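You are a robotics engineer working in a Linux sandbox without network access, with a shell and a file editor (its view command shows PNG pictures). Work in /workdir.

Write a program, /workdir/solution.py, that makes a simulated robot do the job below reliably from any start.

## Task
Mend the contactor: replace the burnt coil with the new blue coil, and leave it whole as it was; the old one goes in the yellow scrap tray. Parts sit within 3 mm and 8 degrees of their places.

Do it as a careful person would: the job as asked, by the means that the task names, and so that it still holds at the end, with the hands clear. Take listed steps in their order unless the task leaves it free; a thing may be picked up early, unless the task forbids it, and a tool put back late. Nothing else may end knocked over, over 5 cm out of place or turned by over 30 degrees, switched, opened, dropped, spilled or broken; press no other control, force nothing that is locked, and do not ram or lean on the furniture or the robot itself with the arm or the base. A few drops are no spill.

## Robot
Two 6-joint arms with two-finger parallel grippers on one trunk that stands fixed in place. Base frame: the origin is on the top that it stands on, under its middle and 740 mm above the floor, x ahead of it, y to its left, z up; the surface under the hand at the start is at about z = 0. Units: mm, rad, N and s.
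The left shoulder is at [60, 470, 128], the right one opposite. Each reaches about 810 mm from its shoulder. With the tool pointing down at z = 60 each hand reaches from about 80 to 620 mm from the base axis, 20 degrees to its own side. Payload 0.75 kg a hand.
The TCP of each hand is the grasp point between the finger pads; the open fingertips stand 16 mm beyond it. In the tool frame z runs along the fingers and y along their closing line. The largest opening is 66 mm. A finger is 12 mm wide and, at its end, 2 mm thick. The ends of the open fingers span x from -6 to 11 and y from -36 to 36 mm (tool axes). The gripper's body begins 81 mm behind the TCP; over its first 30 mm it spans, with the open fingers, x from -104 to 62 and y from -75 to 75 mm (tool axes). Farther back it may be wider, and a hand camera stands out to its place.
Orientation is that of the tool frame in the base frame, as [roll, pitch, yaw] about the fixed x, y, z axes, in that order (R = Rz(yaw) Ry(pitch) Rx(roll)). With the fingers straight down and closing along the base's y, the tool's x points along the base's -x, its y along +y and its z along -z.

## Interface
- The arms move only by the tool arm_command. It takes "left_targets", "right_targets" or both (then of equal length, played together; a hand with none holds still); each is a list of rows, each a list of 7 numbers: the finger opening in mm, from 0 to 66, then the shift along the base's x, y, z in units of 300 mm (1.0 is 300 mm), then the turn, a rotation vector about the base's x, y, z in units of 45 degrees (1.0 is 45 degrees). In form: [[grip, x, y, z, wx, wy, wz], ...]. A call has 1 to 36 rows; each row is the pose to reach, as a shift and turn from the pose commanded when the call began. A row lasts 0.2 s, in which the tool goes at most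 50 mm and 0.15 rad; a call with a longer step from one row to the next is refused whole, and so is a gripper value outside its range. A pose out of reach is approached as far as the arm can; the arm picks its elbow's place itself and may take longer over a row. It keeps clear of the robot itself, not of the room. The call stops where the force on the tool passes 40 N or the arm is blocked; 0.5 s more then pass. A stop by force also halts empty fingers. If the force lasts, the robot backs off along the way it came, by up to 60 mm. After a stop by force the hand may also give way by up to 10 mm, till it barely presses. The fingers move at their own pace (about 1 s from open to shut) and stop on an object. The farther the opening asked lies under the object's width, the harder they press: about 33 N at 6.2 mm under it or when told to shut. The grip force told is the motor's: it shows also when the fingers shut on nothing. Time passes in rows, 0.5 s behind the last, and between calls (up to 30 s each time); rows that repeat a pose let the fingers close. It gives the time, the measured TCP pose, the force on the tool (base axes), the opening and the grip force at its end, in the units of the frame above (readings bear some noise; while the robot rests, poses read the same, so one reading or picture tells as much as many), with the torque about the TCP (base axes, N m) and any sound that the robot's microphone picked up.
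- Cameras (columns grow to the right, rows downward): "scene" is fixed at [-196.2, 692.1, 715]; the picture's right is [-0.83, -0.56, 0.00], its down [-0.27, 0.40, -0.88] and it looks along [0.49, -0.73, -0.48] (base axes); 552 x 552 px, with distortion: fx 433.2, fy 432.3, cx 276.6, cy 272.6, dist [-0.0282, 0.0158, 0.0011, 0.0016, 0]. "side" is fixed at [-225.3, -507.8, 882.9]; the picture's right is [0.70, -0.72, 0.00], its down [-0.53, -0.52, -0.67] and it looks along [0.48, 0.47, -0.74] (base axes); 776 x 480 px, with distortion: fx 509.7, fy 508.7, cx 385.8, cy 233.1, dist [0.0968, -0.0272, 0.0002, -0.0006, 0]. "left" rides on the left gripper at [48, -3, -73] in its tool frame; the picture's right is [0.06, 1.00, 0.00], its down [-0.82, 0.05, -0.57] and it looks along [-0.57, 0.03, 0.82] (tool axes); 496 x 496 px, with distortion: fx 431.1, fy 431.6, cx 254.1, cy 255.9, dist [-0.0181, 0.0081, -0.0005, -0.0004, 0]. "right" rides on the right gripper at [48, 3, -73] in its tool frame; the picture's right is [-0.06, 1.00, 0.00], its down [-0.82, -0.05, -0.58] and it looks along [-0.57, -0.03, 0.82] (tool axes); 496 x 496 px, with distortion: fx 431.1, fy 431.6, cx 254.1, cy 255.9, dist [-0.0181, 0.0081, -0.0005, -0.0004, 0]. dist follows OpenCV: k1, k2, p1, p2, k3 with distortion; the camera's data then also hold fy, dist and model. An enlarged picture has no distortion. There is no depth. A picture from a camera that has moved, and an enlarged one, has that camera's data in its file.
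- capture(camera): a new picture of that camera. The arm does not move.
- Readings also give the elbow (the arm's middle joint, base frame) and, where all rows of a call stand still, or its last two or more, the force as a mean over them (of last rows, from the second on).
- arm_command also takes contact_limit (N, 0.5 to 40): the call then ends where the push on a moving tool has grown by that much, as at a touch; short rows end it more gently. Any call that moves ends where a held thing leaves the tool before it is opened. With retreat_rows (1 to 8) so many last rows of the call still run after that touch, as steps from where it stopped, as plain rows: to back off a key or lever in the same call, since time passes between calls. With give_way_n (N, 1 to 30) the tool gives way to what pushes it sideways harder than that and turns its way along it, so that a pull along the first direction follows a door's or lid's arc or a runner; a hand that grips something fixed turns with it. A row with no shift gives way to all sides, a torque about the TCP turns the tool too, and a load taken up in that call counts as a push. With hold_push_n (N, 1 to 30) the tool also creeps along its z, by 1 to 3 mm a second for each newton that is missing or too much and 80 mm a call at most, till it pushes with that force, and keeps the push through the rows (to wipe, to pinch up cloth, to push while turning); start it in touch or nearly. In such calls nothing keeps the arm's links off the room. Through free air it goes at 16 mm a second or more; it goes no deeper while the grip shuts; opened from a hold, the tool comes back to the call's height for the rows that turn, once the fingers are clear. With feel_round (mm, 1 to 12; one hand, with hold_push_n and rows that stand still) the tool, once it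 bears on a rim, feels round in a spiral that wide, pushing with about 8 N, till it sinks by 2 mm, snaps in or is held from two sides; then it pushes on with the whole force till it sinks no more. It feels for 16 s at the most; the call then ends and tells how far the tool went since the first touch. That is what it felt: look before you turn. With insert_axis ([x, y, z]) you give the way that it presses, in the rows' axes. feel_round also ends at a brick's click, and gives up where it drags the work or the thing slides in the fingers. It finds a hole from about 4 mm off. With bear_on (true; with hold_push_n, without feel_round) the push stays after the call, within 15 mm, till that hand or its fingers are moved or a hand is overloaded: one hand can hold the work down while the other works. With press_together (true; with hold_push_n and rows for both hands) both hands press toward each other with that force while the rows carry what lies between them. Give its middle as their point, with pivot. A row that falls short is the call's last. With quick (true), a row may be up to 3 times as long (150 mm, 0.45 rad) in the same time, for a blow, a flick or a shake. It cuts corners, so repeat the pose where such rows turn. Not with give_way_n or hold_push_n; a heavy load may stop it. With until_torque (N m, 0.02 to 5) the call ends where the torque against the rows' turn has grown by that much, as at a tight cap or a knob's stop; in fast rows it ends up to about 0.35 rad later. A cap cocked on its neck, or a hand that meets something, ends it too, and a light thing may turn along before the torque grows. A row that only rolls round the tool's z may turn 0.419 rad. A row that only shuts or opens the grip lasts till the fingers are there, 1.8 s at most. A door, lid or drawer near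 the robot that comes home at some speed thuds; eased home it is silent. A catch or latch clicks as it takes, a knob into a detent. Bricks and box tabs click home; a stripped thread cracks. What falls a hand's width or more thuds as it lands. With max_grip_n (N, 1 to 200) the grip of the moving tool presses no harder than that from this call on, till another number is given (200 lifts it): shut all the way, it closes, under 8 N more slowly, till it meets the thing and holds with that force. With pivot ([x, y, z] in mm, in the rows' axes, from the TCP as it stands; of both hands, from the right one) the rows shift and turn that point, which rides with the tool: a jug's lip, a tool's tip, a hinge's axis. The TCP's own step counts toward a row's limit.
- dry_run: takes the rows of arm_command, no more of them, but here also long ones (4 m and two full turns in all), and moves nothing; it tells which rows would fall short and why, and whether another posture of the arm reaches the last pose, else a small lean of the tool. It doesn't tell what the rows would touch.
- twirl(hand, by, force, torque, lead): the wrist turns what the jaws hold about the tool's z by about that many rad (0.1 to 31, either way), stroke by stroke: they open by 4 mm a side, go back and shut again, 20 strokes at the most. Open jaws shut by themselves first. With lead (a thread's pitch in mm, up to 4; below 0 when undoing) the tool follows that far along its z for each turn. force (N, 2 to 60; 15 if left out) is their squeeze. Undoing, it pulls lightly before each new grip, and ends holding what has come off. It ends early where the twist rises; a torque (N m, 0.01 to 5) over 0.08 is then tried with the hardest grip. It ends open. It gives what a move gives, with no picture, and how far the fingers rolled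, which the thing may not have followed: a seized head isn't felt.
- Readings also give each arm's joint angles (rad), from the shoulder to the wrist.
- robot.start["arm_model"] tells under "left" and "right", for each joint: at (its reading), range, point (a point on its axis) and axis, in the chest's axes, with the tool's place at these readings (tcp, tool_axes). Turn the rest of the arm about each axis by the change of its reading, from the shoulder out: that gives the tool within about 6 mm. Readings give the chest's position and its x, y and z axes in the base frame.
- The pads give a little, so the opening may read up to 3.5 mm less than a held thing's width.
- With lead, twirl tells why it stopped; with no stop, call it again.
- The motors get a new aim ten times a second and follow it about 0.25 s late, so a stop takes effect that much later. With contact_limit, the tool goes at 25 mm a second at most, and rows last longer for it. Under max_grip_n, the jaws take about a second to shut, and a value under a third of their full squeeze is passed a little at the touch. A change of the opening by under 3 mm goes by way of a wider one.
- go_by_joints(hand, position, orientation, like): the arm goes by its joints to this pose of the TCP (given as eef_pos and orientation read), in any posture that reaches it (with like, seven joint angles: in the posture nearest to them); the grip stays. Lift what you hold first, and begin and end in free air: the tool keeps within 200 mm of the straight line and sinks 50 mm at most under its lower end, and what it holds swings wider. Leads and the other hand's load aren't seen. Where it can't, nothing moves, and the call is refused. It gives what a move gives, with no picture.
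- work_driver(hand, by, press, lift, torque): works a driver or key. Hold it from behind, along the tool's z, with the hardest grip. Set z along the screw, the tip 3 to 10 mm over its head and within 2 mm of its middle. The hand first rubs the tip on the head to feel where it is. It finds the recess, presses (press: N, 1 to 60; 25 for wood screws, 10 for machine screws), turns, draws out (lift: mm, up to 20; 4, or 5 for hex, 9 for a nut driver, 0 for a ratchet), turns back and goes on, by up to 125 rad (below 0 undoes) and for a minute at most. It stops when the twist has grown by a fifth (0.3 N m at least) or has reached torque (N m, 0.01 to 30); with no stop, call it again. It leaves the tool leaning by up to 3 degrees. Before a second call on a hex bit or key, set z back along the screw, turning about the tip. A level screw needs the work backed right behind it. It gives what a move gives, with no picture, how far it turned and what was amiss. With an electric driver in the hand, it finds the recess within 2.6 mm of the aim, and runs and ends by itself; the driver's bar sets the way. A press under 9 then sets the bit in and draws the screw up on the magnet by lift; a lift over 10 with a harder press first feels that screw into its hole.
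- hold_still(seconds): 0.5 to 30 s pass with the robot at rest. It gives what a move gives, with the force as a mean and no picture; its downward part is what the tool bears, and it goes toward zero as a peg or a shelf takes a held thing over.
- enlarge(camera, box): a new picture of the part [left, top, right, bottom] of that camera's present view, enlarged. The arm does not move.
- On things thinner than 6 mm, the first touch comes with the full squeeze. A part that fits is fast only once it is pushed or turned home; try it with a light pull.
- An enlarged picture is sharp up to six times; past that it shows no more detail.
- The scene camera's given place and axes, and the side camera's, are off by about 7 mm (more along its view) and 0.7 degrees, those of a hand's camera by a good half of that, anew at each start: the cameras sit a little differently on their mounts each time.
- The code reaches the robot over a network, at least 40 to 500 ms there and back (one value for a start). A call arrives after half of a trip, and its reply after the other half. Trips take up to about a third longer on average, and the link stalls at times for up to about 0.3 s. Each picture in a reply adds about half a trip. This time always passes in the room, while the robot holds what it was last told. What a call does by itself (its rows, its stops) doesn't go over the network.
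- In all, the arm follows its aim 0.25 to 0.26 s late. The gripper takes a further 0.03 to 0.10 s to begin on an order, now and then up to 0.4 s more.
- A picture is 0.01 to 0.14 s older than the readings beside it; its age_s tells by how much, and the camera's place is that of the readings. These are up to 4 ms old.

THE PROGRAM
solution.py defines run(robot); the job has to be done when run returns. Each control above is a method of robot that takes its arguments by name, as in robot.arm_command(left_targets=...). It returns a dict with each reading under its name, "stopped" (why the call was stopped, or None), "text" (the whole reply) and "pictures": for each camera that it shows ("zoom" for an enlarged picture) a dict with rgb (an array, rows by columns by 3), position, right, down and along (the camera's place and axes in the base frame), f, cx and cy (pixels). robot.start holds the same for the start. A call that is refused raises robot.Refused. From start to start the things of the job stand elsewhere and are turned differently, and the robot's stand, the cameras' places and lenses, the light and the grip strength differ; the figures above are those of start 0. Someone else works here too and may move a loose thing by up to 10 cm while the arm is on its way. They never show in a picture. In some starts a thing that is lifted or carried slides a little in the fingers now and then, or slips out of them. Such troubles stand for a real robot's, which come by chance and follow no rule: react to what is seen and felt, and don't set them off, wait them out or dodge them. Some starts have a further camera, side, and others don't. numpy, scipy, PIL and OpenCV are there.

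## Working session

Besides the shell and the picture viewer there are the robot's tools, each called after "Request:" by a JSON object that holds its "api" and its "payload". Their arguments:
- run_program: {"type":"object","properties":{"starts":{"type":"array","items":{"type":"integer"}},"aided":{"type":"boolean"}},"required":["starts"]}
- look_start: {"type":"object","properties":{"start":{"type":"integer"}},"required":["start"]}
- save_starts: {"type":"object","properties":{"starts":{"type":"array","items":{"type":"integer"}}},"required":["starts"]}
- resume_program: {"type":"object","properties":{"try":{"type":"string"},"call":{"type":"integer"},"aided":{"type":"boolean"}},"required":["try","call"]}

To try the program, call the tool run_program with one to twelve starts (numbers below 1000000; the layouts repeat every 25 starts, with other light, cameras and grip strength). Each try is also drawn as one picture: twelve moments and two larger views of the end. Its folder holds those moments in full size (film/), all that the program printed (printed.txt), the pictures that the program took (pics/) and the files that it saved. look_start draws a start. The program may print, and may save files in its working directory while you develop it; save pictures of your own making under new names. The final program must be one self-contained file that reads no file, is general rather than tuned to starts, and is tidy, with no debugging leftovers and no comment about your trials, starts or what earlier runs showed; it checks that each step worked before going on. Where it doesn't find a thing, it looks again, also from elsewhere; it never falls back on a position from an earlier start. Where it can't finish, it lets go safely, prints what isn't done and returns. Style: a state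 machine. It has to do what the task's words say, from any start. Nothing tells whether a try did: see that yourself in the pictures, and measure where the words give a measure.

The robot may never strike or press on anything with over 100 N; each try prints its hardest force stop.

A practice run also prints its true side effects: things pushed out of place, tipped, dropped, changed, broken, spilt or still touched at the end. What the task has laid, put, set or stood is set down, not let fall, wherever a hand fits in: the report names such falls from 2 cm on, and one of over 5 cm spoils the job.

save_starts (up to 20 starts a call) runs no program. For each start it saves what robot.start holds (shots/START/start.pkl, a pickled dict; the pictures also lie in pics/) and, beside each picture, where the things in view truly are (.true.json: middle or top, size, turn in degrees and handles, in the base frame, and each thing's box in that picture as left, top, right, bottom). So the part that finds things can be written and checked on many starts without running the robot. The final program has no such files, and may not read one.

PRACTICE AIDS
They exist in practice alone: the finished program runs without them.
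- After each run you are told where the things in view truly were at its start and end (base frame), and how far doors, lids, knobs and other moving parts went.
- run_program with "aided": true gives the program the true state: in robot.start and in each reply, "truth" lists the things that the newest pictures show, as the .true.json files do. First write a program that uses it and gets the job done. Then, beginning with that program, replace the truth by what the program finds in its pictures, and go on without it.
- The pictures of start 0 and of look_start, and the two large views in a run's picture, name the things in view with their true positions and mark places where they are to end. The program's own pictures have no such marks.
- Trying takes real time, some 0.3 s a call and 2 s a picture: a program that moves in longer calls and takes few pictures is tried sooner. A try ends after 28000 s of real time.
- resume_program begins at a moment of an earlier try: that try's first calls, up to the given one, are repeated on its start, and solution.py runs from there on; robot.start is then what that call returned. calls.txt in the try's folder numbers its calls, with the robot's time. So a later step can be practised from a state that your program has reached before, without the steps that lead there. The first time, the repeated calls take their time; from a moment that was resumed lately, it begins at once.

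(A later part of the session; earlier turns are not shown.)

```bash
cd /workdir && ls && cat build.sh && wc -l src/*.py dev/*.py tools/*.py && cat src/a_geom.py src/b_shapes.py
```

```text
__pycache__
build.sh
dev
pics
runs
shots
solution.py
src
src_v1
src_v2
start0
tools
view
#!/bin/bash
cd /workdir; cat src/*.py > solution.py
[ "$1" = final ] || cat dev/trace.py >> solution.py
[ "$1" = drop ] && cat dev/drop.py >> solution.py
python -m py_compile solution.py && wc -l solution.py
   103 src/a_geom.py
   202 src/b_shapes.py
   376 src/c_vision.py
   244 src/d_arm.py
   163 src/e_room.py
   623 src/f_job.py
   417 dev/V.py
    42 dev/base.py
    39 dev/drop.py
    18 dev/e1.py
    46 dev/e2.py
    24 dev/e3.py
    26 dev/e4.py
    41 dev/par.py
   101 dev/trace.py
   122 dev/v0.py
   295 dev/vis.py
    58 tools/ba.py
    14 tools/crop.py
    11 tools/draw.py
    69 tools/fing.py
    27 tools/fric.py
    19 tools/hold.py
    17 tools/ins.py
    30 tools/kin.py
    23 tools/kin2.py
    20 tools/lib.py
     8 tools/m2.py
     9 tools/map.py
    18 tools/mont.py
    23 tools/plan.py
    11 tools/rec.py
    13 tools/rep.py
    17 tools/show.py
    38 tools/snap.py
     5 tools/sub.py
    10 tools/summ.py
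    16 tools/t1.py
    17 tools/t2.py
     8 tools/t3.py
    18 tools/t4.py
    15 tools/t5.py
    10 tools/t6.py
     9 tools/t7.py
     3 tools/t8.py
    11 tools/tags.py
  3429 total
import functools
import itertools
import math
from enum import Enum, auto

import cv2
import numpy as np
from scipy.spatial.transform import Rotation

DEG = math.pi / 180
UP = np.array([0.0, 0.0, 1.0])


# ---------------------------------------------------------------- geometry (mm, rad)

def frame(rot=np.eye(3), pos=(0, 0, 0)):
    pose = np.eye(4)
    pose[:3, :3], pose[:3, 3] = rot, pos
    return pose


def turn(vector):
    return Rotation.from_rotvec(vector).as_matrix()


def level(x=0.0, y=0.0, z=0.0, yaw=0.0):
    return frame(turn([0, 0, yaw]), (x, y, z))


def inv(pose):
    return frame(pose[:3, :3].T, -pose[:3, :3].T @ pose[:3, 3])


def apply(pose, points):
    return np.asarray(points, float) @ pose[:3, :3].T + pose[:3, 3]


def nudge(pose, step):
    """The pose shifted by step[:3] and turned about its own origin by step[3:]."""
    step = np.asarray(step, float)
    return frame(turn(step[3:]) @ pose[:3, :3], pose[:3, 3] + step[:3])


def gap(start, end):
    """The step that nudges start into end."""
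    rot = Rotation.from_matrix(end[:3, :3] @ start[:3, :3].T)
    return np.r_[end[:3, 3] - start[:3, 3], rot.as_rotvec()]


def miss(pose, target):
    """How far apart two poses are, as felt some 40 mm from their origin."""
    step = gap(pose, target)
    return max(norm(step[:3]), 40 * norm(step[3:]))


def raised(pose, height):
    return nudge(pose, [0, 0, height, 0, 0, 0])


def backed(tool, length):
    return tool @ frame(pos=(0, 0, -length))


def yaw_of(pose):
    return math.atan2(pose[1, 0], pose[0, 0])


def on_level(pose, height):
    return level(*pose[:2, 3], height, yaw_of(pose))


def tilt_of(pose):
    return math.acos(np.clip(pose[2, 2], -1, 1))


def wrap(angle, period=2 * math.pi):
    return (angle + period / 2) % period - period / 2


def norm(vector):
    return float(np.linalg.norm(vector))


def unit(vectors):
    return vectors / (np.linalg.norm(vectors, axis=-1, keepdims=True) + 1e-12)


def box_corners(size):
    return np.array(list(itertools.product((-0.5, 0.5), (-0.5, 0.5), (0, 1)))) * size


def lever(arm):
    """Maps a step about some point to the step of a point that lies `arm` from it."""
    matrix = np.eye(6)
    matrix[:3, 3:] = np.cross(np.eye(3), arm).T
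    return matrix


def spread(shift, angle, axes=np.eye(3)):
    """Covariance of a pose from its deviations along and about the given axes."""
    both = np.kron(np.eye(2), axes)
    return both @ np.diag(np.r_[np.ones(3) * shift, np.ones(3) * angle] ** 2) @ both.T


# ---------------------------------------------------------------- shapes of the things

# Log brightness, log(red / green) and log(blue / green) of each material.
MATERIALS = {
    'bench': (4.8, -0.16, -0.12), 'steel': (4.9, 0.0, 0.0), 'black': (3.7, 0.0, 0.0),
    'core': (4.4, 0.0, 0.0), 'brass': (4.8, 0.3, -0.7), 'red': (4.3, 0.9, 0.0),
    'white': (5.3, 0.0, -0.08), 'grey': (4.8, 0.0, 0.0), 'blue': (4.5, -0.55, 0.6),
    'burnt': (3.6, 0.05, 0.0), 'yellow': (4.8, 0.2, -1.3), 'shade': (3.6, 0.0, 0.0),
    'any': (np.nan, np.nan, np.nan),
}
SIDE_SHADING = 0.35
FINGERTIP = 16.0


class Shape:
    """A rigid thing: boxes that hide what is behind them, and points along its edges."""

    def __init__(self):
        self.boxes = np.zeros((0, 6))
        self.colours = np.zeros((0, 3))
        self.discs = np.zeros(0, bool)
        self.points = np.zeros((0, 3))
        self.tangents = np.zeros((0, 3))

    def _edge(self, points, tangents):
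        self.points = np.vstack([self.points, points])
        self.tangents = np.vstack([self.tangents, np.broadcast_to(tangents, points.shape)])

    def _solid(self, material, x, y, half_x, half_y, low, high, disc=False):
        self.boxes = np.vstack([self.boxes, [x - half_x, y - half_y, low, x + half_x, y + half_y, high]])
        self.colours = np.vstack([self.colours, MATERIALS[material]])
        self.discs = np.r_[self.discs, disc]

    def line(self, start, end, trim=1.0, pitch=2.5):
        start, end = np.array(start, float), np.array(end, float)
        length = norm(end - start)
        count = max(0, round((length - 2 * trim) / pitch))
        along = trim + (np.arange(count) + 0.5) / count * (length - 2 * trim)
        self._edge(start + along[:, None] * unit(end - start), unit(end - start))

    def box(self, material, x, y, half_x, half_y, low, high, edges='top', trim=1.0, pitch=2.5):
        self._solid(material, x, y, half_x, half_y, low, high)
        corners = [(x + i * half_x, y + j * half_y) for i, j in ((1, 1), (-1, 1), (-1, -1), (1, -1))]
        for here, there in zip(corners, corners[1:] + corners[:1]):
            if 'top' in edges:
                self.line((*here, high), (*there, high), trim, pitch)
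            if 'foot' in edges:
                self.line((*here, low), (*there, low), trim, pitch)
            if 'upright' in edges:
                self.line((*here, low), (*here, high), 1.0, pitch)

    def disc(self, material, x, y, radius, low, high):
        self._solid(material, x, y, radius, radius, low, high, True)
        angle = np.arange(10) * math.pi / 5
        cos, sin, zero = np.cos(angle), np.sin(angle), np.zeros(10)
        self._edge(np.c_[x + radius * cos, y + radius * sin, zero + high], np.c_[-sin, cos, zero])

    def joined(self, other, height):
        both = Shape()
        both.boxes = np.vstack([self.boxes, other.boxes + [0, 0, height] * 2])
        both.colours = np.vstack([self.colours, other.colours])
        both.discs = np.r_[self.discs, other.discs]
        both.points = np.vstack([self.points, other.points + [0, 0, height]])
        both.tangents = np.vstack([self.tangents, other.tangents])
        return both

    def distance(self, pose, points):
        """How far the nearest of the points is from the shape; below 0 inside it."""
        local = apply(inv(pose), points)[:, None]
        return np.maximum(self.boxes[:, :3] - local, local - self.boxes[:, 3:]).max(2).min()

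    def cast(self, pose, origin, rays):
        """How far along each ray the shape is met, and its colour there."""
        origin = apply(inv(pose), origin)
        rays = rays @ pose[:3, :3]
        rays = np.where(abs(rays) < 1e-9, 1e-9, rays)[:, None]
        one, two = (self.boxes[:, :3] - origin) / rays, (self.boxes[:, 3:] - origin) / rays
        entries = np.minimum(one, two)
        near, far = entries.max(2), np.maximum(one, two).min(2)
        met = (near <= far) & (near > 0)
        if self.discs.any():
            boxes = self.boxes[self.discs]
            off = origin[:2] + near[:, self.discs, None] * rays[..., :2] - (boxes[:, :2] + boxes[:, 3:5]) / 2
            met[:, self.discs] &= np.linalg.norm(off, axis=2) < (boxes[:, 3] - boxes[:, 0]) / 2
        near = np.where(met, near, np.inf)
        rows, first = np.arange(len(near)), near.argmin(1)
        face = unit(pose[:3, :3].T)[entries[rows, first].argmax(1)]
        colours = self.colours[first]
        colours[:, 0] -= SIDE_SHADING * (1 - abs(face[:, 2]))
        return near[rows, first], colours


# Each shape has its origin in the middle of its foot, x along its length and z up.

def housing_shape():
    shape = Shape()
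    shape.box('steel', 0, 0, 74.9, 49.8, 0, 3.7, 'top', 5, 4)
    shape.box('black', 0, 0, 51.6, 37.6, 3.7, 20, 'top foot', 3, 4)
    for x, half in ((-34.2, 5.2), (0, 8.3), (34.2, 5.2)):
        shape.box('black', x, 0, half, 8.8, 20, 54.8, '')
        shape.box('core', x, 0, half, 8.8, 54.8, 55)
    for end in (-1, 1):
        shape.box('black', end * 47.25, 0, 4.55, 26.7, 20, 69.2, 'upright', pitch=4)
        for side in (-1, 1):
            shape.line((end * 47.25 + side * 4.55, -6.8, 69.2), (end * 47.25 + side * 4.55, 6.8, 69.2))
            shape.box('black', end * 47.25, side * 16.75, 4.55, 9.95, 69.2, 85.2, 'upright top')
            shape.disc('any', end * 67, side * 41, 4.3, 3.7, 4.9)
        for x in (-30, 0, 30):
            shape.box('brass', x, end * 32.7, 7, 4.8, 20, 20.8, pitch=2)
    return shape


def cover_shape():
    shape = Shape()
    shape.box('grey', 0, 0, 55.8, 26.7, 8.2, 24, 'top foot upright', 3)
    for side in (-1, 1):
        shape.box('grey', side * 54.4, 0, 1.4, 26.7, 0, 8.2, 'foot upright')
        for x, y in itertools.product((-27, 0, 27), (13.1, 18.1, 23.1)):
            shape.box('shade', x, side * y, 7.2, 1.4, 8.18, 24.02, 'top foot', 0.5, 3)
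    return shape


def armature_shape():
    shape = Shape()
    shape.box('red', 0, 0, 41.2, 16.1, 9.7, 22.2, 'top foot', 3)
    shape.box('black', 0, 0, 40.4, 9.2, 0.2, 9.7, '')
    shape.box('core', 0, 0, 40.4, 9.2, 0, 0.2, 'foot')
    for end in (-1, 1):
        shape.box('red', end * 45.85, 0, 4.65, 6.1, 9.7, 17, 'top foot')
    for x in (-27, 0, 27):
        shape.box('brass', x, 0, 4.8, 14.9, 22.2, 23.6)
        for side in (-1, 1):
            shape.disc('steel', x, side * 11, 2.9, 23.6, 24)
    return shape


def retainer_shape():
    shape = Shape()
    shape.box('white', 0, 0, 25.9, 17.9, 0, 9, 'top foot', 4, 2)
    shape.box('any', 0, 0, 8.7, 9.7, -0.02, 9.02, 'top foot', pitch=2)
    for end in (-1, 1):
        shape.disc('any', end * 18, 0, 2.8, 8.9, 9.02)
    return shape


def coil_shape(bobbin, pads):
    shape = Shape()
    shape.box(bobbin, 0, 0, 24.9, 22, 23.5, 26, 'top', 4, 2)
    shape.box(bobbin, 0, 0, 24.9, 22, 0, 2.5, 'foot', 4, 2)
    shape.box(bobbin, 0, 0, 23.5, 20.5, 2.5, 23.5, '')
    shape.box('any', 0, 0, 8.6, 9.5, -0.02, 26.02, 'top foot', pitch=2)
    for end in (-1, 1):
        shape.box(pads, end * 18, -end * 17.5, 4.4, 2.9, 26, 26.2, trim=0.7, pitch=1.5)
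    return shape


def bench_shape():
    shape = Shape()
    shape.box('bench', 0, 0, 2000, 2000, -500, -2, '')
    return shape


def tray_shape():
    shape = Shape()
    shape.box('yellow', 0, 0, 64.8, 54.8, 0, 4, 'foot', 12, 2)
    for side in (-1, 1):
        shape.box('yellow', side * 63.3, 0, 1.5, 54.8, 4, 30, '')
        shape.box('yellow', 0, side * 53.3, 64.8, 1.5, 4, 30, '')
        shape.line((side * 64.8, -55, 30), (side * 64.8, 55, 30), 12, 1.5)
        shape.line((-65, side * 54.8, 30), (65, side * 54.8, 30), 12, 1.5)
    return shape


@functools.cache
def gripper_shape(opening):
    """The room that fingers, body and camera take up, in the tool frame."""
    shape = Shape()
    for side, back in itertools.product((-1, 1), range(0, 96, 6)):
        thick, end = 2 + 0.45 * (back + 3), FINGERTIP - back
        shape.box('black', 4 - 0.09 * back, side * (opening + thick) / 2, 5.5 + 0.275 * back, thick / 2,
                  end - 6, end, trim=0, pitch=max(2, back / 4))
    for x, half_x, half_y, end in ((0, 30, 75, -81), (-21, 83, 25, -81), (52, 15, 20, -55)):
        shape.box('black', x, 0, half_x, half_y, -130, end, trim=0, pitch=10)
    return shape


def finger_outlines(opening):
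    """For each finger, in the tool frame: the edge that the hand's camera sees, from outer to inner."""
    outline = np.array([(15, 15.5, -15), (9.3, 0.1, 16), (-0.9, 0, 15.8), (-25, 6.7, -50)])
    return [(outline + [0, opening / 2, 0]) * [1, side, 1] for side in (-1, 1)]


def finger_shape(opening):
    shape = Shape()
    one, other = finger_outlines(opening)
    for outline in (one[::-1], other):
        for start, end in zip(outline, outline[1:]):
            shape.line(start, end, 0.6, 1)
    return shape
```

```bash
cd /workdir && cat src/c_vision.py
```

```text
# ---------------------------------------------------------------- fitting shapes to pictures

CELL = 2.5
MAP = np.dstack(np.meshgrid(np.arange(0, 560, CELL), np.arange(-520, 340, CELL), indexing='ij'))


class View:
    """An undistorted picture, its camera's pose and the things known to be in the way."""

    def __init__(self, picture):
        self.focal = np.array([picture['f'], picture.get('fy', picture['f'])])
        self.centre = np.array([picture['cx'], picture['cy']])
        rgb = picture['rgb']
        self.size = np.array(rgb.shape[1::-1])
        if 'dist' in picture:
            lens = np.array([[self.focal[0], 0, self.centre[0]], [0, self.focal[1], self.centre[1]], [0, 0, 1]])
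            maps = cv2.initUndistortRectifyMap(lens, np.array(picture['dist'], float), None, lens,
                                               rgb.shape[1::-1], cv2.CV_32FC1)
            rgb = cv2.remap(rgb, *maps, cv2.INTER_CUBIC, borderMode=cv2.BORDER_REPLICATE)
        self.rgb = rgb
        left, _, right = np.linalg.svd(np.array([picture['right'], picture['down'], picture['along']]).T)
        self.pose = frame(left @ right, picture['position'])
        log = np.log(cv2.GaussianBlur(rgb.astype(np.float32), (0, 0), 0.7) + 12)
        self.colour = np.dstack([log.mean(2), log[..., 0] - log[..., 1], log[..., 2] - log[..., 1]])
        self.free = np.zeros(rgb.shape[:2], np.uint8)
        self.free[3:-3, 3:-3] = 1
        self._slopes = self._kinds = None

    @property
    def eye(self):
        return self.pose[:3, 3]

    def depth(self, points):
        return (np.asarray(points, float) - self.eye) @ self.pose[:3, 2]

    def project(self, points):
        local = apply(inv(self.pose), points)
        return local[..., :2] / np.maximum(local[..., 2:], 1e-3) * self.focal + self.centre

    def rays(self, pixels):
        flat = (np.asarray(pixels, float) - self.centre) / self.focal
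        return np.concatenate([flat, np.ones_like(flat[..., :1])], -1) @ self.pose[:3, :3].T

    def on_plane(self, pixels, height):
        rays = self.rays(pixels)
        return self.eye + rays * (height - self.eye[2]) / rays[..., 2:]

    def sample(self, image, pixels, outside=0):
        pixels = np.atleast_2d(pixels).astype(np.float32)
        grid = pixels if pixels.ndim == 3 else pixels[:, None]
        values = cv2.remap(image, grid[..., 0], grid[..., 1], cv2.INTER_LINEAR, borderValue=outside)
        return values if pixels.ndim == 3 else values[:, 0]

    def shows(self, pixels):
        return self.sample(self.free, pixels) > 0

    def swung(self, pose, start, end):
        """The pose, swung about the camera so that what showed at one pixel shows at another."""
        old, new = unit(self.rays([start, end]))
        return frame(turn(np.cross(old, new)), self.eye) @ frame(pos=-self.eye) @ pose

    def hide_fingers(self, tool, opening):
        for outline in finger_outlines(opening):
            outer, tip, heel, inner = self.project(apply(tool, outline))
            far = [tip + 900 * unit(outer - tip), heel + 900 * unit(inner - heel)]
            corners = np.int32([far[0], tip, heel, far[1]])
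            cv2.fillPoly(self.free, [corners], 0)
            cv2.polylines(self.free, [corners], True, 0, 7)

    def covered(self, pose, size):
        """The mask of the pixels that a box covers."""
        corners = self.project(apply(pose, box_corners(size)))
        outline = cv2.convexHull(np.int32(np.clip(corners, -3000, 3000)))
        return cv2.fillPoly(np.zeros_like(self.free), [outline], 1)

    def hide_box(self, pose, size):
        self.free[cv2.dilate(self.covered(pose, size), np.ones((5, 5))) > 0] = 0

    def overlap(self, kind, pose, size):
        """How well a box covers just the pixels of this kind, from 0 to 1."""
        expected, found = (self.free * mask > 0 for mask in (self.covered(pose, size), self.kinds()[kind]))
        return (expected & found).sum() / max((expected | found).sum(), 1)

    def share(self, kind, pose, size):
        """The share of this kind among the pixels that a box covers."""
        expected = self.free * self.covered(pose, size) > 0
        return (expected & self.kinds()[kind]).sum() / max(expected.sum(), 1)

    def from_above(self, image, height):
        """An image of this view laid on the bench map at some height, and where it is in sight."""
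        points = np.dstack([MAP, np.full(MAP.shape[:2], float(height))])
        pixels = self.project(points)
        return self.sample(image.astype(np.float32), pixels), self.shows(pixels) & (self.depth(points) > 20)

    def kinds(self):
        """Masks of the kinds of surface, told apart by their colour against that of the bench."""
        if self._kinds is None:
            colour = cv2.GaussianBlur(self.colour, (0, 0), 1.0)
            laid, seen = self.from_above(colour, 0)
            greens = laid[seen & (abs(laid[..., 1] + 0.2) < 0.15) & (abs(laid[..., 2] + 0.14) < 0.16)]
            bench = np.median(greens, 0) if len(greens) > 200 else MATERIALS['bench']
            light, red, blue = np.moveaxis(colour - bench, 2, 0)
            green = (abs(red + 0.03) < 0.09) & (abs(blue) < 0.13) & (light > -1)
            neutral = ~green & (abs(red - 0.17) < 0.17) & (abs(blue - 0.08) < 0.22)
            self._kinds = {'bench': green, 'pale': neutral & (light > -0.6),
                           'dark': ~green & (light < -0.45) & (blue < 0.35),
                           'red': (red > 0.45) & (blue > -0.3), 'blue': (blue > 0.35) & (red < 0),
                           'yellow': (blue < -0.45) & (red > 0.1)}
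        return self._kinds

    def slopes(self):
        """Colour gradients at half size, and where they count."""
        if self._slopes is None:
            half = cv2.GaussianBlur(self.colour, (0, 0), 1.2)[::2, ::2]
            self._slopes = [cv2.Sobel(half, cv2.CV_32F, *order, scale=0.3) for order in ((1, 0), (0, 1))]
        return self._slopes, self.free[::2, ::2]


def thinned(pixels, cell):
    """Indices that leave one of the pixels in each cell of a grid."""
    return np.sort(np.unique(np.round(pixels / cell) @ (1, 4096), return_index=True)[1])


class Edges:
    """The edge points of a shape that face a camera, with the contrast expected across each."""

    def __init__(self, view, shape, pose, others=(), most=900):
        points = apply(pose, shape.points)
        pixels = view.project(points)
        keep = (view.depth(points) > 12) & (abs(pixels - view.size / 2) < view.size / 2 + 60).all(1)
        index = np.flatnonzero(keep)
        scene = [item for item in ((shape, pose), *others) if len(item[0].boxes)]
        rays = points[index] - view.eye
        reach = self._meet(scene, view.eye, rays)[0]
        index = index[(1 - reach) * np.linalg.norm(rays, axis=1) < 0.5]
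        index = index[thinned(pixels[index], 3)]
        index = index[np.unique(np.linspace(0, len(index) - 1, min(most, len(index))).astype(int))]
        self.index, self.points, self.tangents = index, shape.points[index], shape.tangents[index]
        pixels, normals = self.place(view, pose)
        (_, ahead), (_, behind) = (self._meet(scene, view.eye, view.rays(pixels + side * normals))
                                   for side in (1.5, -1.5))
        step = np.nan_to_num(ahead - behind) if len(shape.boxes) else np.tile([1.0, 0, 0], (len(index), 1))
        self.sign = np.sign(step[:, 0]) * (abs(step[:, 0]) > 0.6)
        hue = np.linalg.norm(step[:, 1:], axis=1)
        self.hue = unit(step[:, 1:]) * (hue > 0.12)[:, None]
        self.vivid = hue > 0.45
        self.weight = np.where((self.sign != 0) | (hue > 0.12), 1.0, 0.5)

    @staticmethod
    def _meet(scene, eye, rays):
        reach, colours = np.full(len(rays), np.inf), np.tile(MATERIALS['bench'], (len(rays), 1))
        for shape, pose in scene:
            near, colour = shape.cast(pose, eye, rays)
            colours = np.where((near < reach)[:, None], colour, colours)
            reach = np.minimum(near, reach)
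        return reach, colours

    def place(self, view, pose):
        pixels = view.project(apply(pose, self.points))
        along = unit(view.project(apply(pose, self.points + 0.1 * self.tangents)) - pixels)
        return pixels, np.c_[-along[:, 1], along[:, 0]]

    def response(self, step):
        """How strongly colour steps (points x ... x 3) agree with each point's expected contrast."""
        def each(values):
            return values.reshape((-1,) + (1,) * (step.ndim - 2)).astype(np.float32)
        sign = each(self.sign)
        light = np.where(sign == 0, abs(step[..., 0]), np.maximum(sign * step[..., 0], 0))
        hue = np.maximum(each(self.hue[:, 0]) * step[..., 1] + each(self.hue[:, 1]) * step[..., 2], 0)
        return np.where(each(self.vivid) > 0, np.minimum(light, 2 * hue) + hue, light + 2 * hue)


class Fit:
    """A fitted pose, its covariance, and the share of the edges in view that the picture bears out."""

    def __init__(self, pose, cov, support, count):
        self.pose, self.cov, self.support, self.count = pose, cov, support, count
        self.good = support > 0.6 and count >= 40


def slide(view, edges, poses, reach, margin=8):
    """Slides each of some nearly equal poses over the picture; gives (score, pose) at the best places."""
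    (slope_x, slope_y), free = view.slopes()
    pixels, normals = edges.place(view, poses[0])
    middle, reach = np.round(pixels / 2).astype(int), int(reach / 2)
    span = np.arange(-reach - margin, reach + margin + 1)
    rows = np.clip(middle[:, 1, None] + span, 0, free.shape[0] - 1)[:, :, None]
    cols = np.clip(middle[:, 0, None] + span, 0, free.shape[1] - 1)[:, None, :]
    across, down = slope_x[rows, cols], slope_y[rows, cols]
    nx, ny = normals.T.astype(np.float32)[:, :, None, None, None]
    strength = edges.response(nx * across + ny * down) - 0.7 * abs(ny * across - nx * down)[..., 0]
    strength = np.maximum(strength, 0)
    maps = np.where(free[rows, cols] > 0, strength / (strength + 0.15), 0.25).astype(np.float32)
    maps = np.array([cv2.dilate(one, np.ones((2, 2))) for one in maps]) * edges.weight[:, None, None]
    windows = np.lib.stride_tricks.sliding_window_view(maps.astype(np.float32), (2 * reach + 1,) * 2, (1, 2))
    found = []
    for pose in poses:
        points = apply(pose, edges.points)
        start = np.clip(np.round(view.project(points) / 2 + 0.5).astype(int) - middle + margin, 0, 2 * margin)
        total = windows[np.arange(len(start)), start[:, 1], start[:, 0]].sum(0) / edges.weight.sum()
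        row, col = np.unravel_index(total.argmax(), total.shape)
        centre = view.project(points.mean(0))
        found.append((float(total[row, col]), view.swung(pose, centre, centre + 2 * (np.array([col, row]) - reach))))
    return found


def refine(view, shape, pose, prior, cov, others=(), radii=(6, 4, 3, 2, 2)):
    """Pulls the shape's edges onto the nearest matching edges of the picture."""
    stiffness, support, count = np.linalg.inv(cov), 0.0, 0
    information = stiffness
    for stage, radius in enumerate(radii):
        if stage in (0, 2):
            edges = Edges(view, shape, pose, others)
        if len(edges.points) < 10:
            break
        pixels, normals = edges.place(view, pose)
        offsets, strength = edge_offsets(view, edges, pixels, normals, radius)
        seen = view.shows(pixels) * edges.weight
        points = apply(pose, edges.points)
        local = apply(inv(view.pose), points)
        pull = normals * view.focal / local[:, 2:]
        pull = np.c_[pull, -(pull * local[:, :2]).sum(1) / local[:, 2]] @ view.pose[:3, :3].T
        jacobian = np.c_[pull, np.cross(points - pose[:3, 3], pull)]
        step, noise = np.zeros(6), 0.3 * radius
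        for _ in range(4):
            misses = offsets - jacobian @ step
            weights = seen * strength / (1 + (misses / noise) ** 2) / (3 * noise) ** 2
            information = jacobian.T @ (weights[:, None] * jacobian) + stiffness
            step = np.linalg.solve(information, jacobian.T @ (weights * offsets) + stiffness @ gap(pose, prior))
        pose = nudge(pose, step)
        borne = (abs(offsets - jacobian @ step) < 1.2) * np.minimum(2 * strength, 1)
        support, count = float(seen @ borne / max(seen.sum(), 1)), int((seen > 0).sum())
    return Fit(pose, np.linalg.inv(information), support, count)


def edge_offsets(view, edges, pixels, normals, radius):
    """For each edge point: how far along its normal the likeliest edge lies, and how clear it is."""
    span = np.arange(-radius - 1.5, radius + 1.6, 0.5)
    along = np.c_[normals[:, 1], -normals[:, 0]]
    grid = pixels[:, None] + span[:, None] * normals[:, None]
    profile = sum(view.sample(view.colour, grid + side * along[:, None]) for side in (-1.2, 0, 1.2)) / 3
    strength = edges.response(profile[:, 4:] - profile[:, :-4]) * view.shows(grid)[:, 2:-2]
    before, here, after = strength[:, :-2], strength[:, 1:-1], strength[:, 2:]
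    peak = (here > before) & (here >= after) & (here > 0.02)
    offsets = span[3:-3] + 0.25 * (before - after) / np.minimum(before - 2 * here + after, -1e-6) * peak
    clear = peak * here / (here + 0.12)
    rows, best = np.arange(len(pixels)), (clear * np.exp(-(offsets / radius) ** 2)).argmax(1)
    return offsets[rows, best], clear[rows, best]


def locate(view, shape, prior, cov, others=(), tries=60):
    """The best fit of a shape round a pose that is known up to the covariance `cov`."""
    nearest = refine(view, shape, prior, prior, cov, others)
    if nearest.support > 0.86 and nearest.count > 100:
        return nearest
    edges = Edges(view, shape, prior, others, most=320)
    if len(edges.points) < 10:
        return nearest
    centre = edges.place(view, prior)[0].mean(0)
    poses, shifts = [prior], [0.0]
    for step in np.random.default_rng(0).multivariate_normal(np.zeros(6), cov, tries):
        pose = nudge(prior, step)
        moved = edges.place(view, pose)[0].mean(0)
        poses.append(view.swung(pose, moved, centre))
        shifts.append(norm(moved - centre))
    found = slide(view, edges, poses, np.clip(1.3 * max(shifts), 6, 90))
    found.sort(key=lambda item: -item[0])
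    fits = [refine(view, shape, pose, prior, cov, others) for _, pose in found[:4]]
    return max(fits + [nearest], key=lambda fit: fit.support * fit.count)


def outside(points, pose, half):
    """How far points lie outside a level rectangle with these half sizes."""
    return (abs((points[..., :2] - pose[:2, 3]) @ on_level(pose, 0)[:2, :2]) - half).max(-1)


def stencil(half, yaw, rim=0.0):
    """How far each cell of a small map lies outside a turned rectangle in its middle."""
    count = math.ceil((norm(half) + rim) / CELL)
    span = np.arange(-count, count + 1) * CELL
    return outside(np.dstack(np.meshgrid(span, span, indexing='ij')), level(yaw=yaw), half)


def patches(view, kind, size, height, most=3):
    """Poses at which the view shows a level rectangle of this kind of surface, the likeliest first."""
    laid, seen = view.from_above(view.kinds()[kind], height + size[2])
    laid, seen = laid * seen, seen.astype(np.float32)
    cells, count = np.argwhere(laid > 0.5), int(norm(size[:2]) / 2 / CELL) + 4
    if len(cells) < 20:
        return []
    window = tuple(slice(max(low - count, 0), high + count) for low, high in zip(cells.min(0), cells.max(0)))
    places, yaws, scores = MAP[window], np.arange(0, 180, 10) * DEG, []
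    for yaw in yaws:
        beyond, shares = stencil(size[:2] / 2, yaw, 10), []
        for zone in (beyond <= 0, (beyond > 1) & (beyond < 9)):
            found, in_sight = (cv2.filter2D(image[window], -1, np.float32(zone / zone.sum()),
                                            borderType=cv2.BORDER_CONSTANT) for image in (laid, seen))
            shares.append(found / np.maximum(in_sight, 0.6))
        scores.append(shares[0] - shares[1] - 0.4 * (1 - in_sight))
    best, score, found = np.argmax(scores, 0), np.max(scores, 0), []
    while len(found) < most and score.max() > 0.25:
        cell = np.unravel_index(score.argmax(), score.shape)
        found.append(level(*places[cell], height, yaws[best[cell]]))
        score[np.linalg.norm(places - places[cell], axis=2) < 0.7 * size[0]] = 0
    return found


def spots(view, kind, size, floors, near, most=12):
    """Points round which the view shows much of this kind; `floors` lists (height, mask of the map)."""
    scores, found = [], []
    for height, mask in floors:
        laid, seen = view.from_above(view.kinds()[kind], height + size[2] / 2)
        share = cv2.GaussianBlur(laid * seen, (0, 0), size[1] / 2.5 / CELL) * mask
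        scores.append((share > 0.2) * (share + 1 - np.linalg.norm(MAP - near[:2], axis=2) / 200))
    scores = np.array(scores)
    while len(found) < most and scores.max() > 0:
        floor, *cell = np.unravel_index(scores.argmax(), scores.shape)
        found.append(np.r_[MAP[tuple(cell)], floors[floor][0]])
        scores[floor, np.linalg.norm(MAP - found[-1][:2], axis=2) < 30] = 0
    return found


def hide_known(view, solids):
    """Hides the edges that known things account for, so that nothing else is fitted to them."""
    known = np.zeros_like(view.free)
    for shape, pose in solids:
        edges = Edges(view, shape, pose, solids)
        if len(edges.points):
            pixels, normals = edges.place(view, pose)
            offsets, strength = edge_offsets(view, edges, pixels, normals, 3)
            for pixel in (pixels + offsets[:, None] * normals)[strength > 0.3]:
                cv2.circle(known, np.int32(pixel), 4, 1, -1)
    view.free[known > 0] = 0


def edge_maps(view, kind):
    """At half size, for each of twelve directions: how well each pixel does as an edge of this kind."""
    (slope_x, slope_y), free = view.slopes()
    near, maps = cv2.dilate(np.uint8(view.kinds()[kind]), np.ones((11, 11)))[::2, ::2], []
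    for angle in np.arange(12) * 15 * DEG:
        across, along = (abs(math.cos(way) * slope_x + math.sin(way) * slope_y) @ np.float32([1, 2, 2])
                         for way in (angle + math.pi / 2, angle))
        strength = np.maximum(across - 1.5 * along, 0) * free
        maps.append(np.where(free, cv2.dilate(strength / (strength + 0.12), np.ones((3, 3))) * near - 0.4, -0.1))
    return np.float32(maps)


def tumbles(view, kind, shape, size, points, most=16, reach=20):
    """Rough poses of a shape that may lie any way round over one of the points, the likeliest first."""
    square = [(0, 0), (180, 0), (90, 0), (0, 90)][:3 + (size[0] < 3 * size[2])]
    askew = [(28, 0), (58, 0), (152, 0), (0, 24), (0, 50), (0, 156)]
    maps = np.pad(edge_maps(view, kind), [(0, 0), (2 * reach,) * 2, (2 * reach,) * 2], constant_values=-0.1)
    windows = np.lib.stride_tricks.sliding_window_view(maps, (2 * reach + 1,) * 2, (1, 2))
    sparse = slice(None, None, max(len(shape.points) // 150, 1))
    found, chosen = [], []
    for point, attitude in itertools.product(points, square + askew):
        for yaw in range(0, 180 if attitude in square else 360, 6 if attitude in square else 9):
            rot = Rotation.from_euler('xyz', (*attitude, yaw), degrees=True).as_matrix()
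            centre = view.project(point + UP * size[2] / 2)
            pose = frame(rot, view.on_plane(centre, point[2] + abs(rot[2]) @ size / 2)) @ frame(pos=-UP * size[2] / 2)
            marks = apply(pose, shape.points[sparse])
            facing = np.flatnonzero(shape.cast(pose, view.eye, marks - view.eye)[0] > 0.998)
            facing = facing[thinned(view.project(marks[facing]), 7)]
            pixels = view.project(marks[facing])
            along = view.project(marks[facing] + shape.tangents[sparse][facing] @ rot.T) - pixels
            ways = np.round(np.arctan2(along[:, 1], along[:, 0]) / (15 * DEG)).astype(int) % 12
            cols, rows = np.clip(np.round(pixels / 2).astype(int) + reach, 0, np.array(windows.shape[2:0:-1]) - 1).T
            total = windows[ways, rows, cols].sum(0)
            shift = 2 * (np.array(np.unravel_index(total.argmax(), total.shape)[::-1]) - reach)
            found.append((total.max(), view.swung(pose, centre, centre + shift)))
    for _, pose in sorted(found, key=lambda item: -item[0]):
        if len(chosen) < most and all(miss(pose, other) > 12 for other in chosen):
            chosen.append(pose)
    return chosen
```

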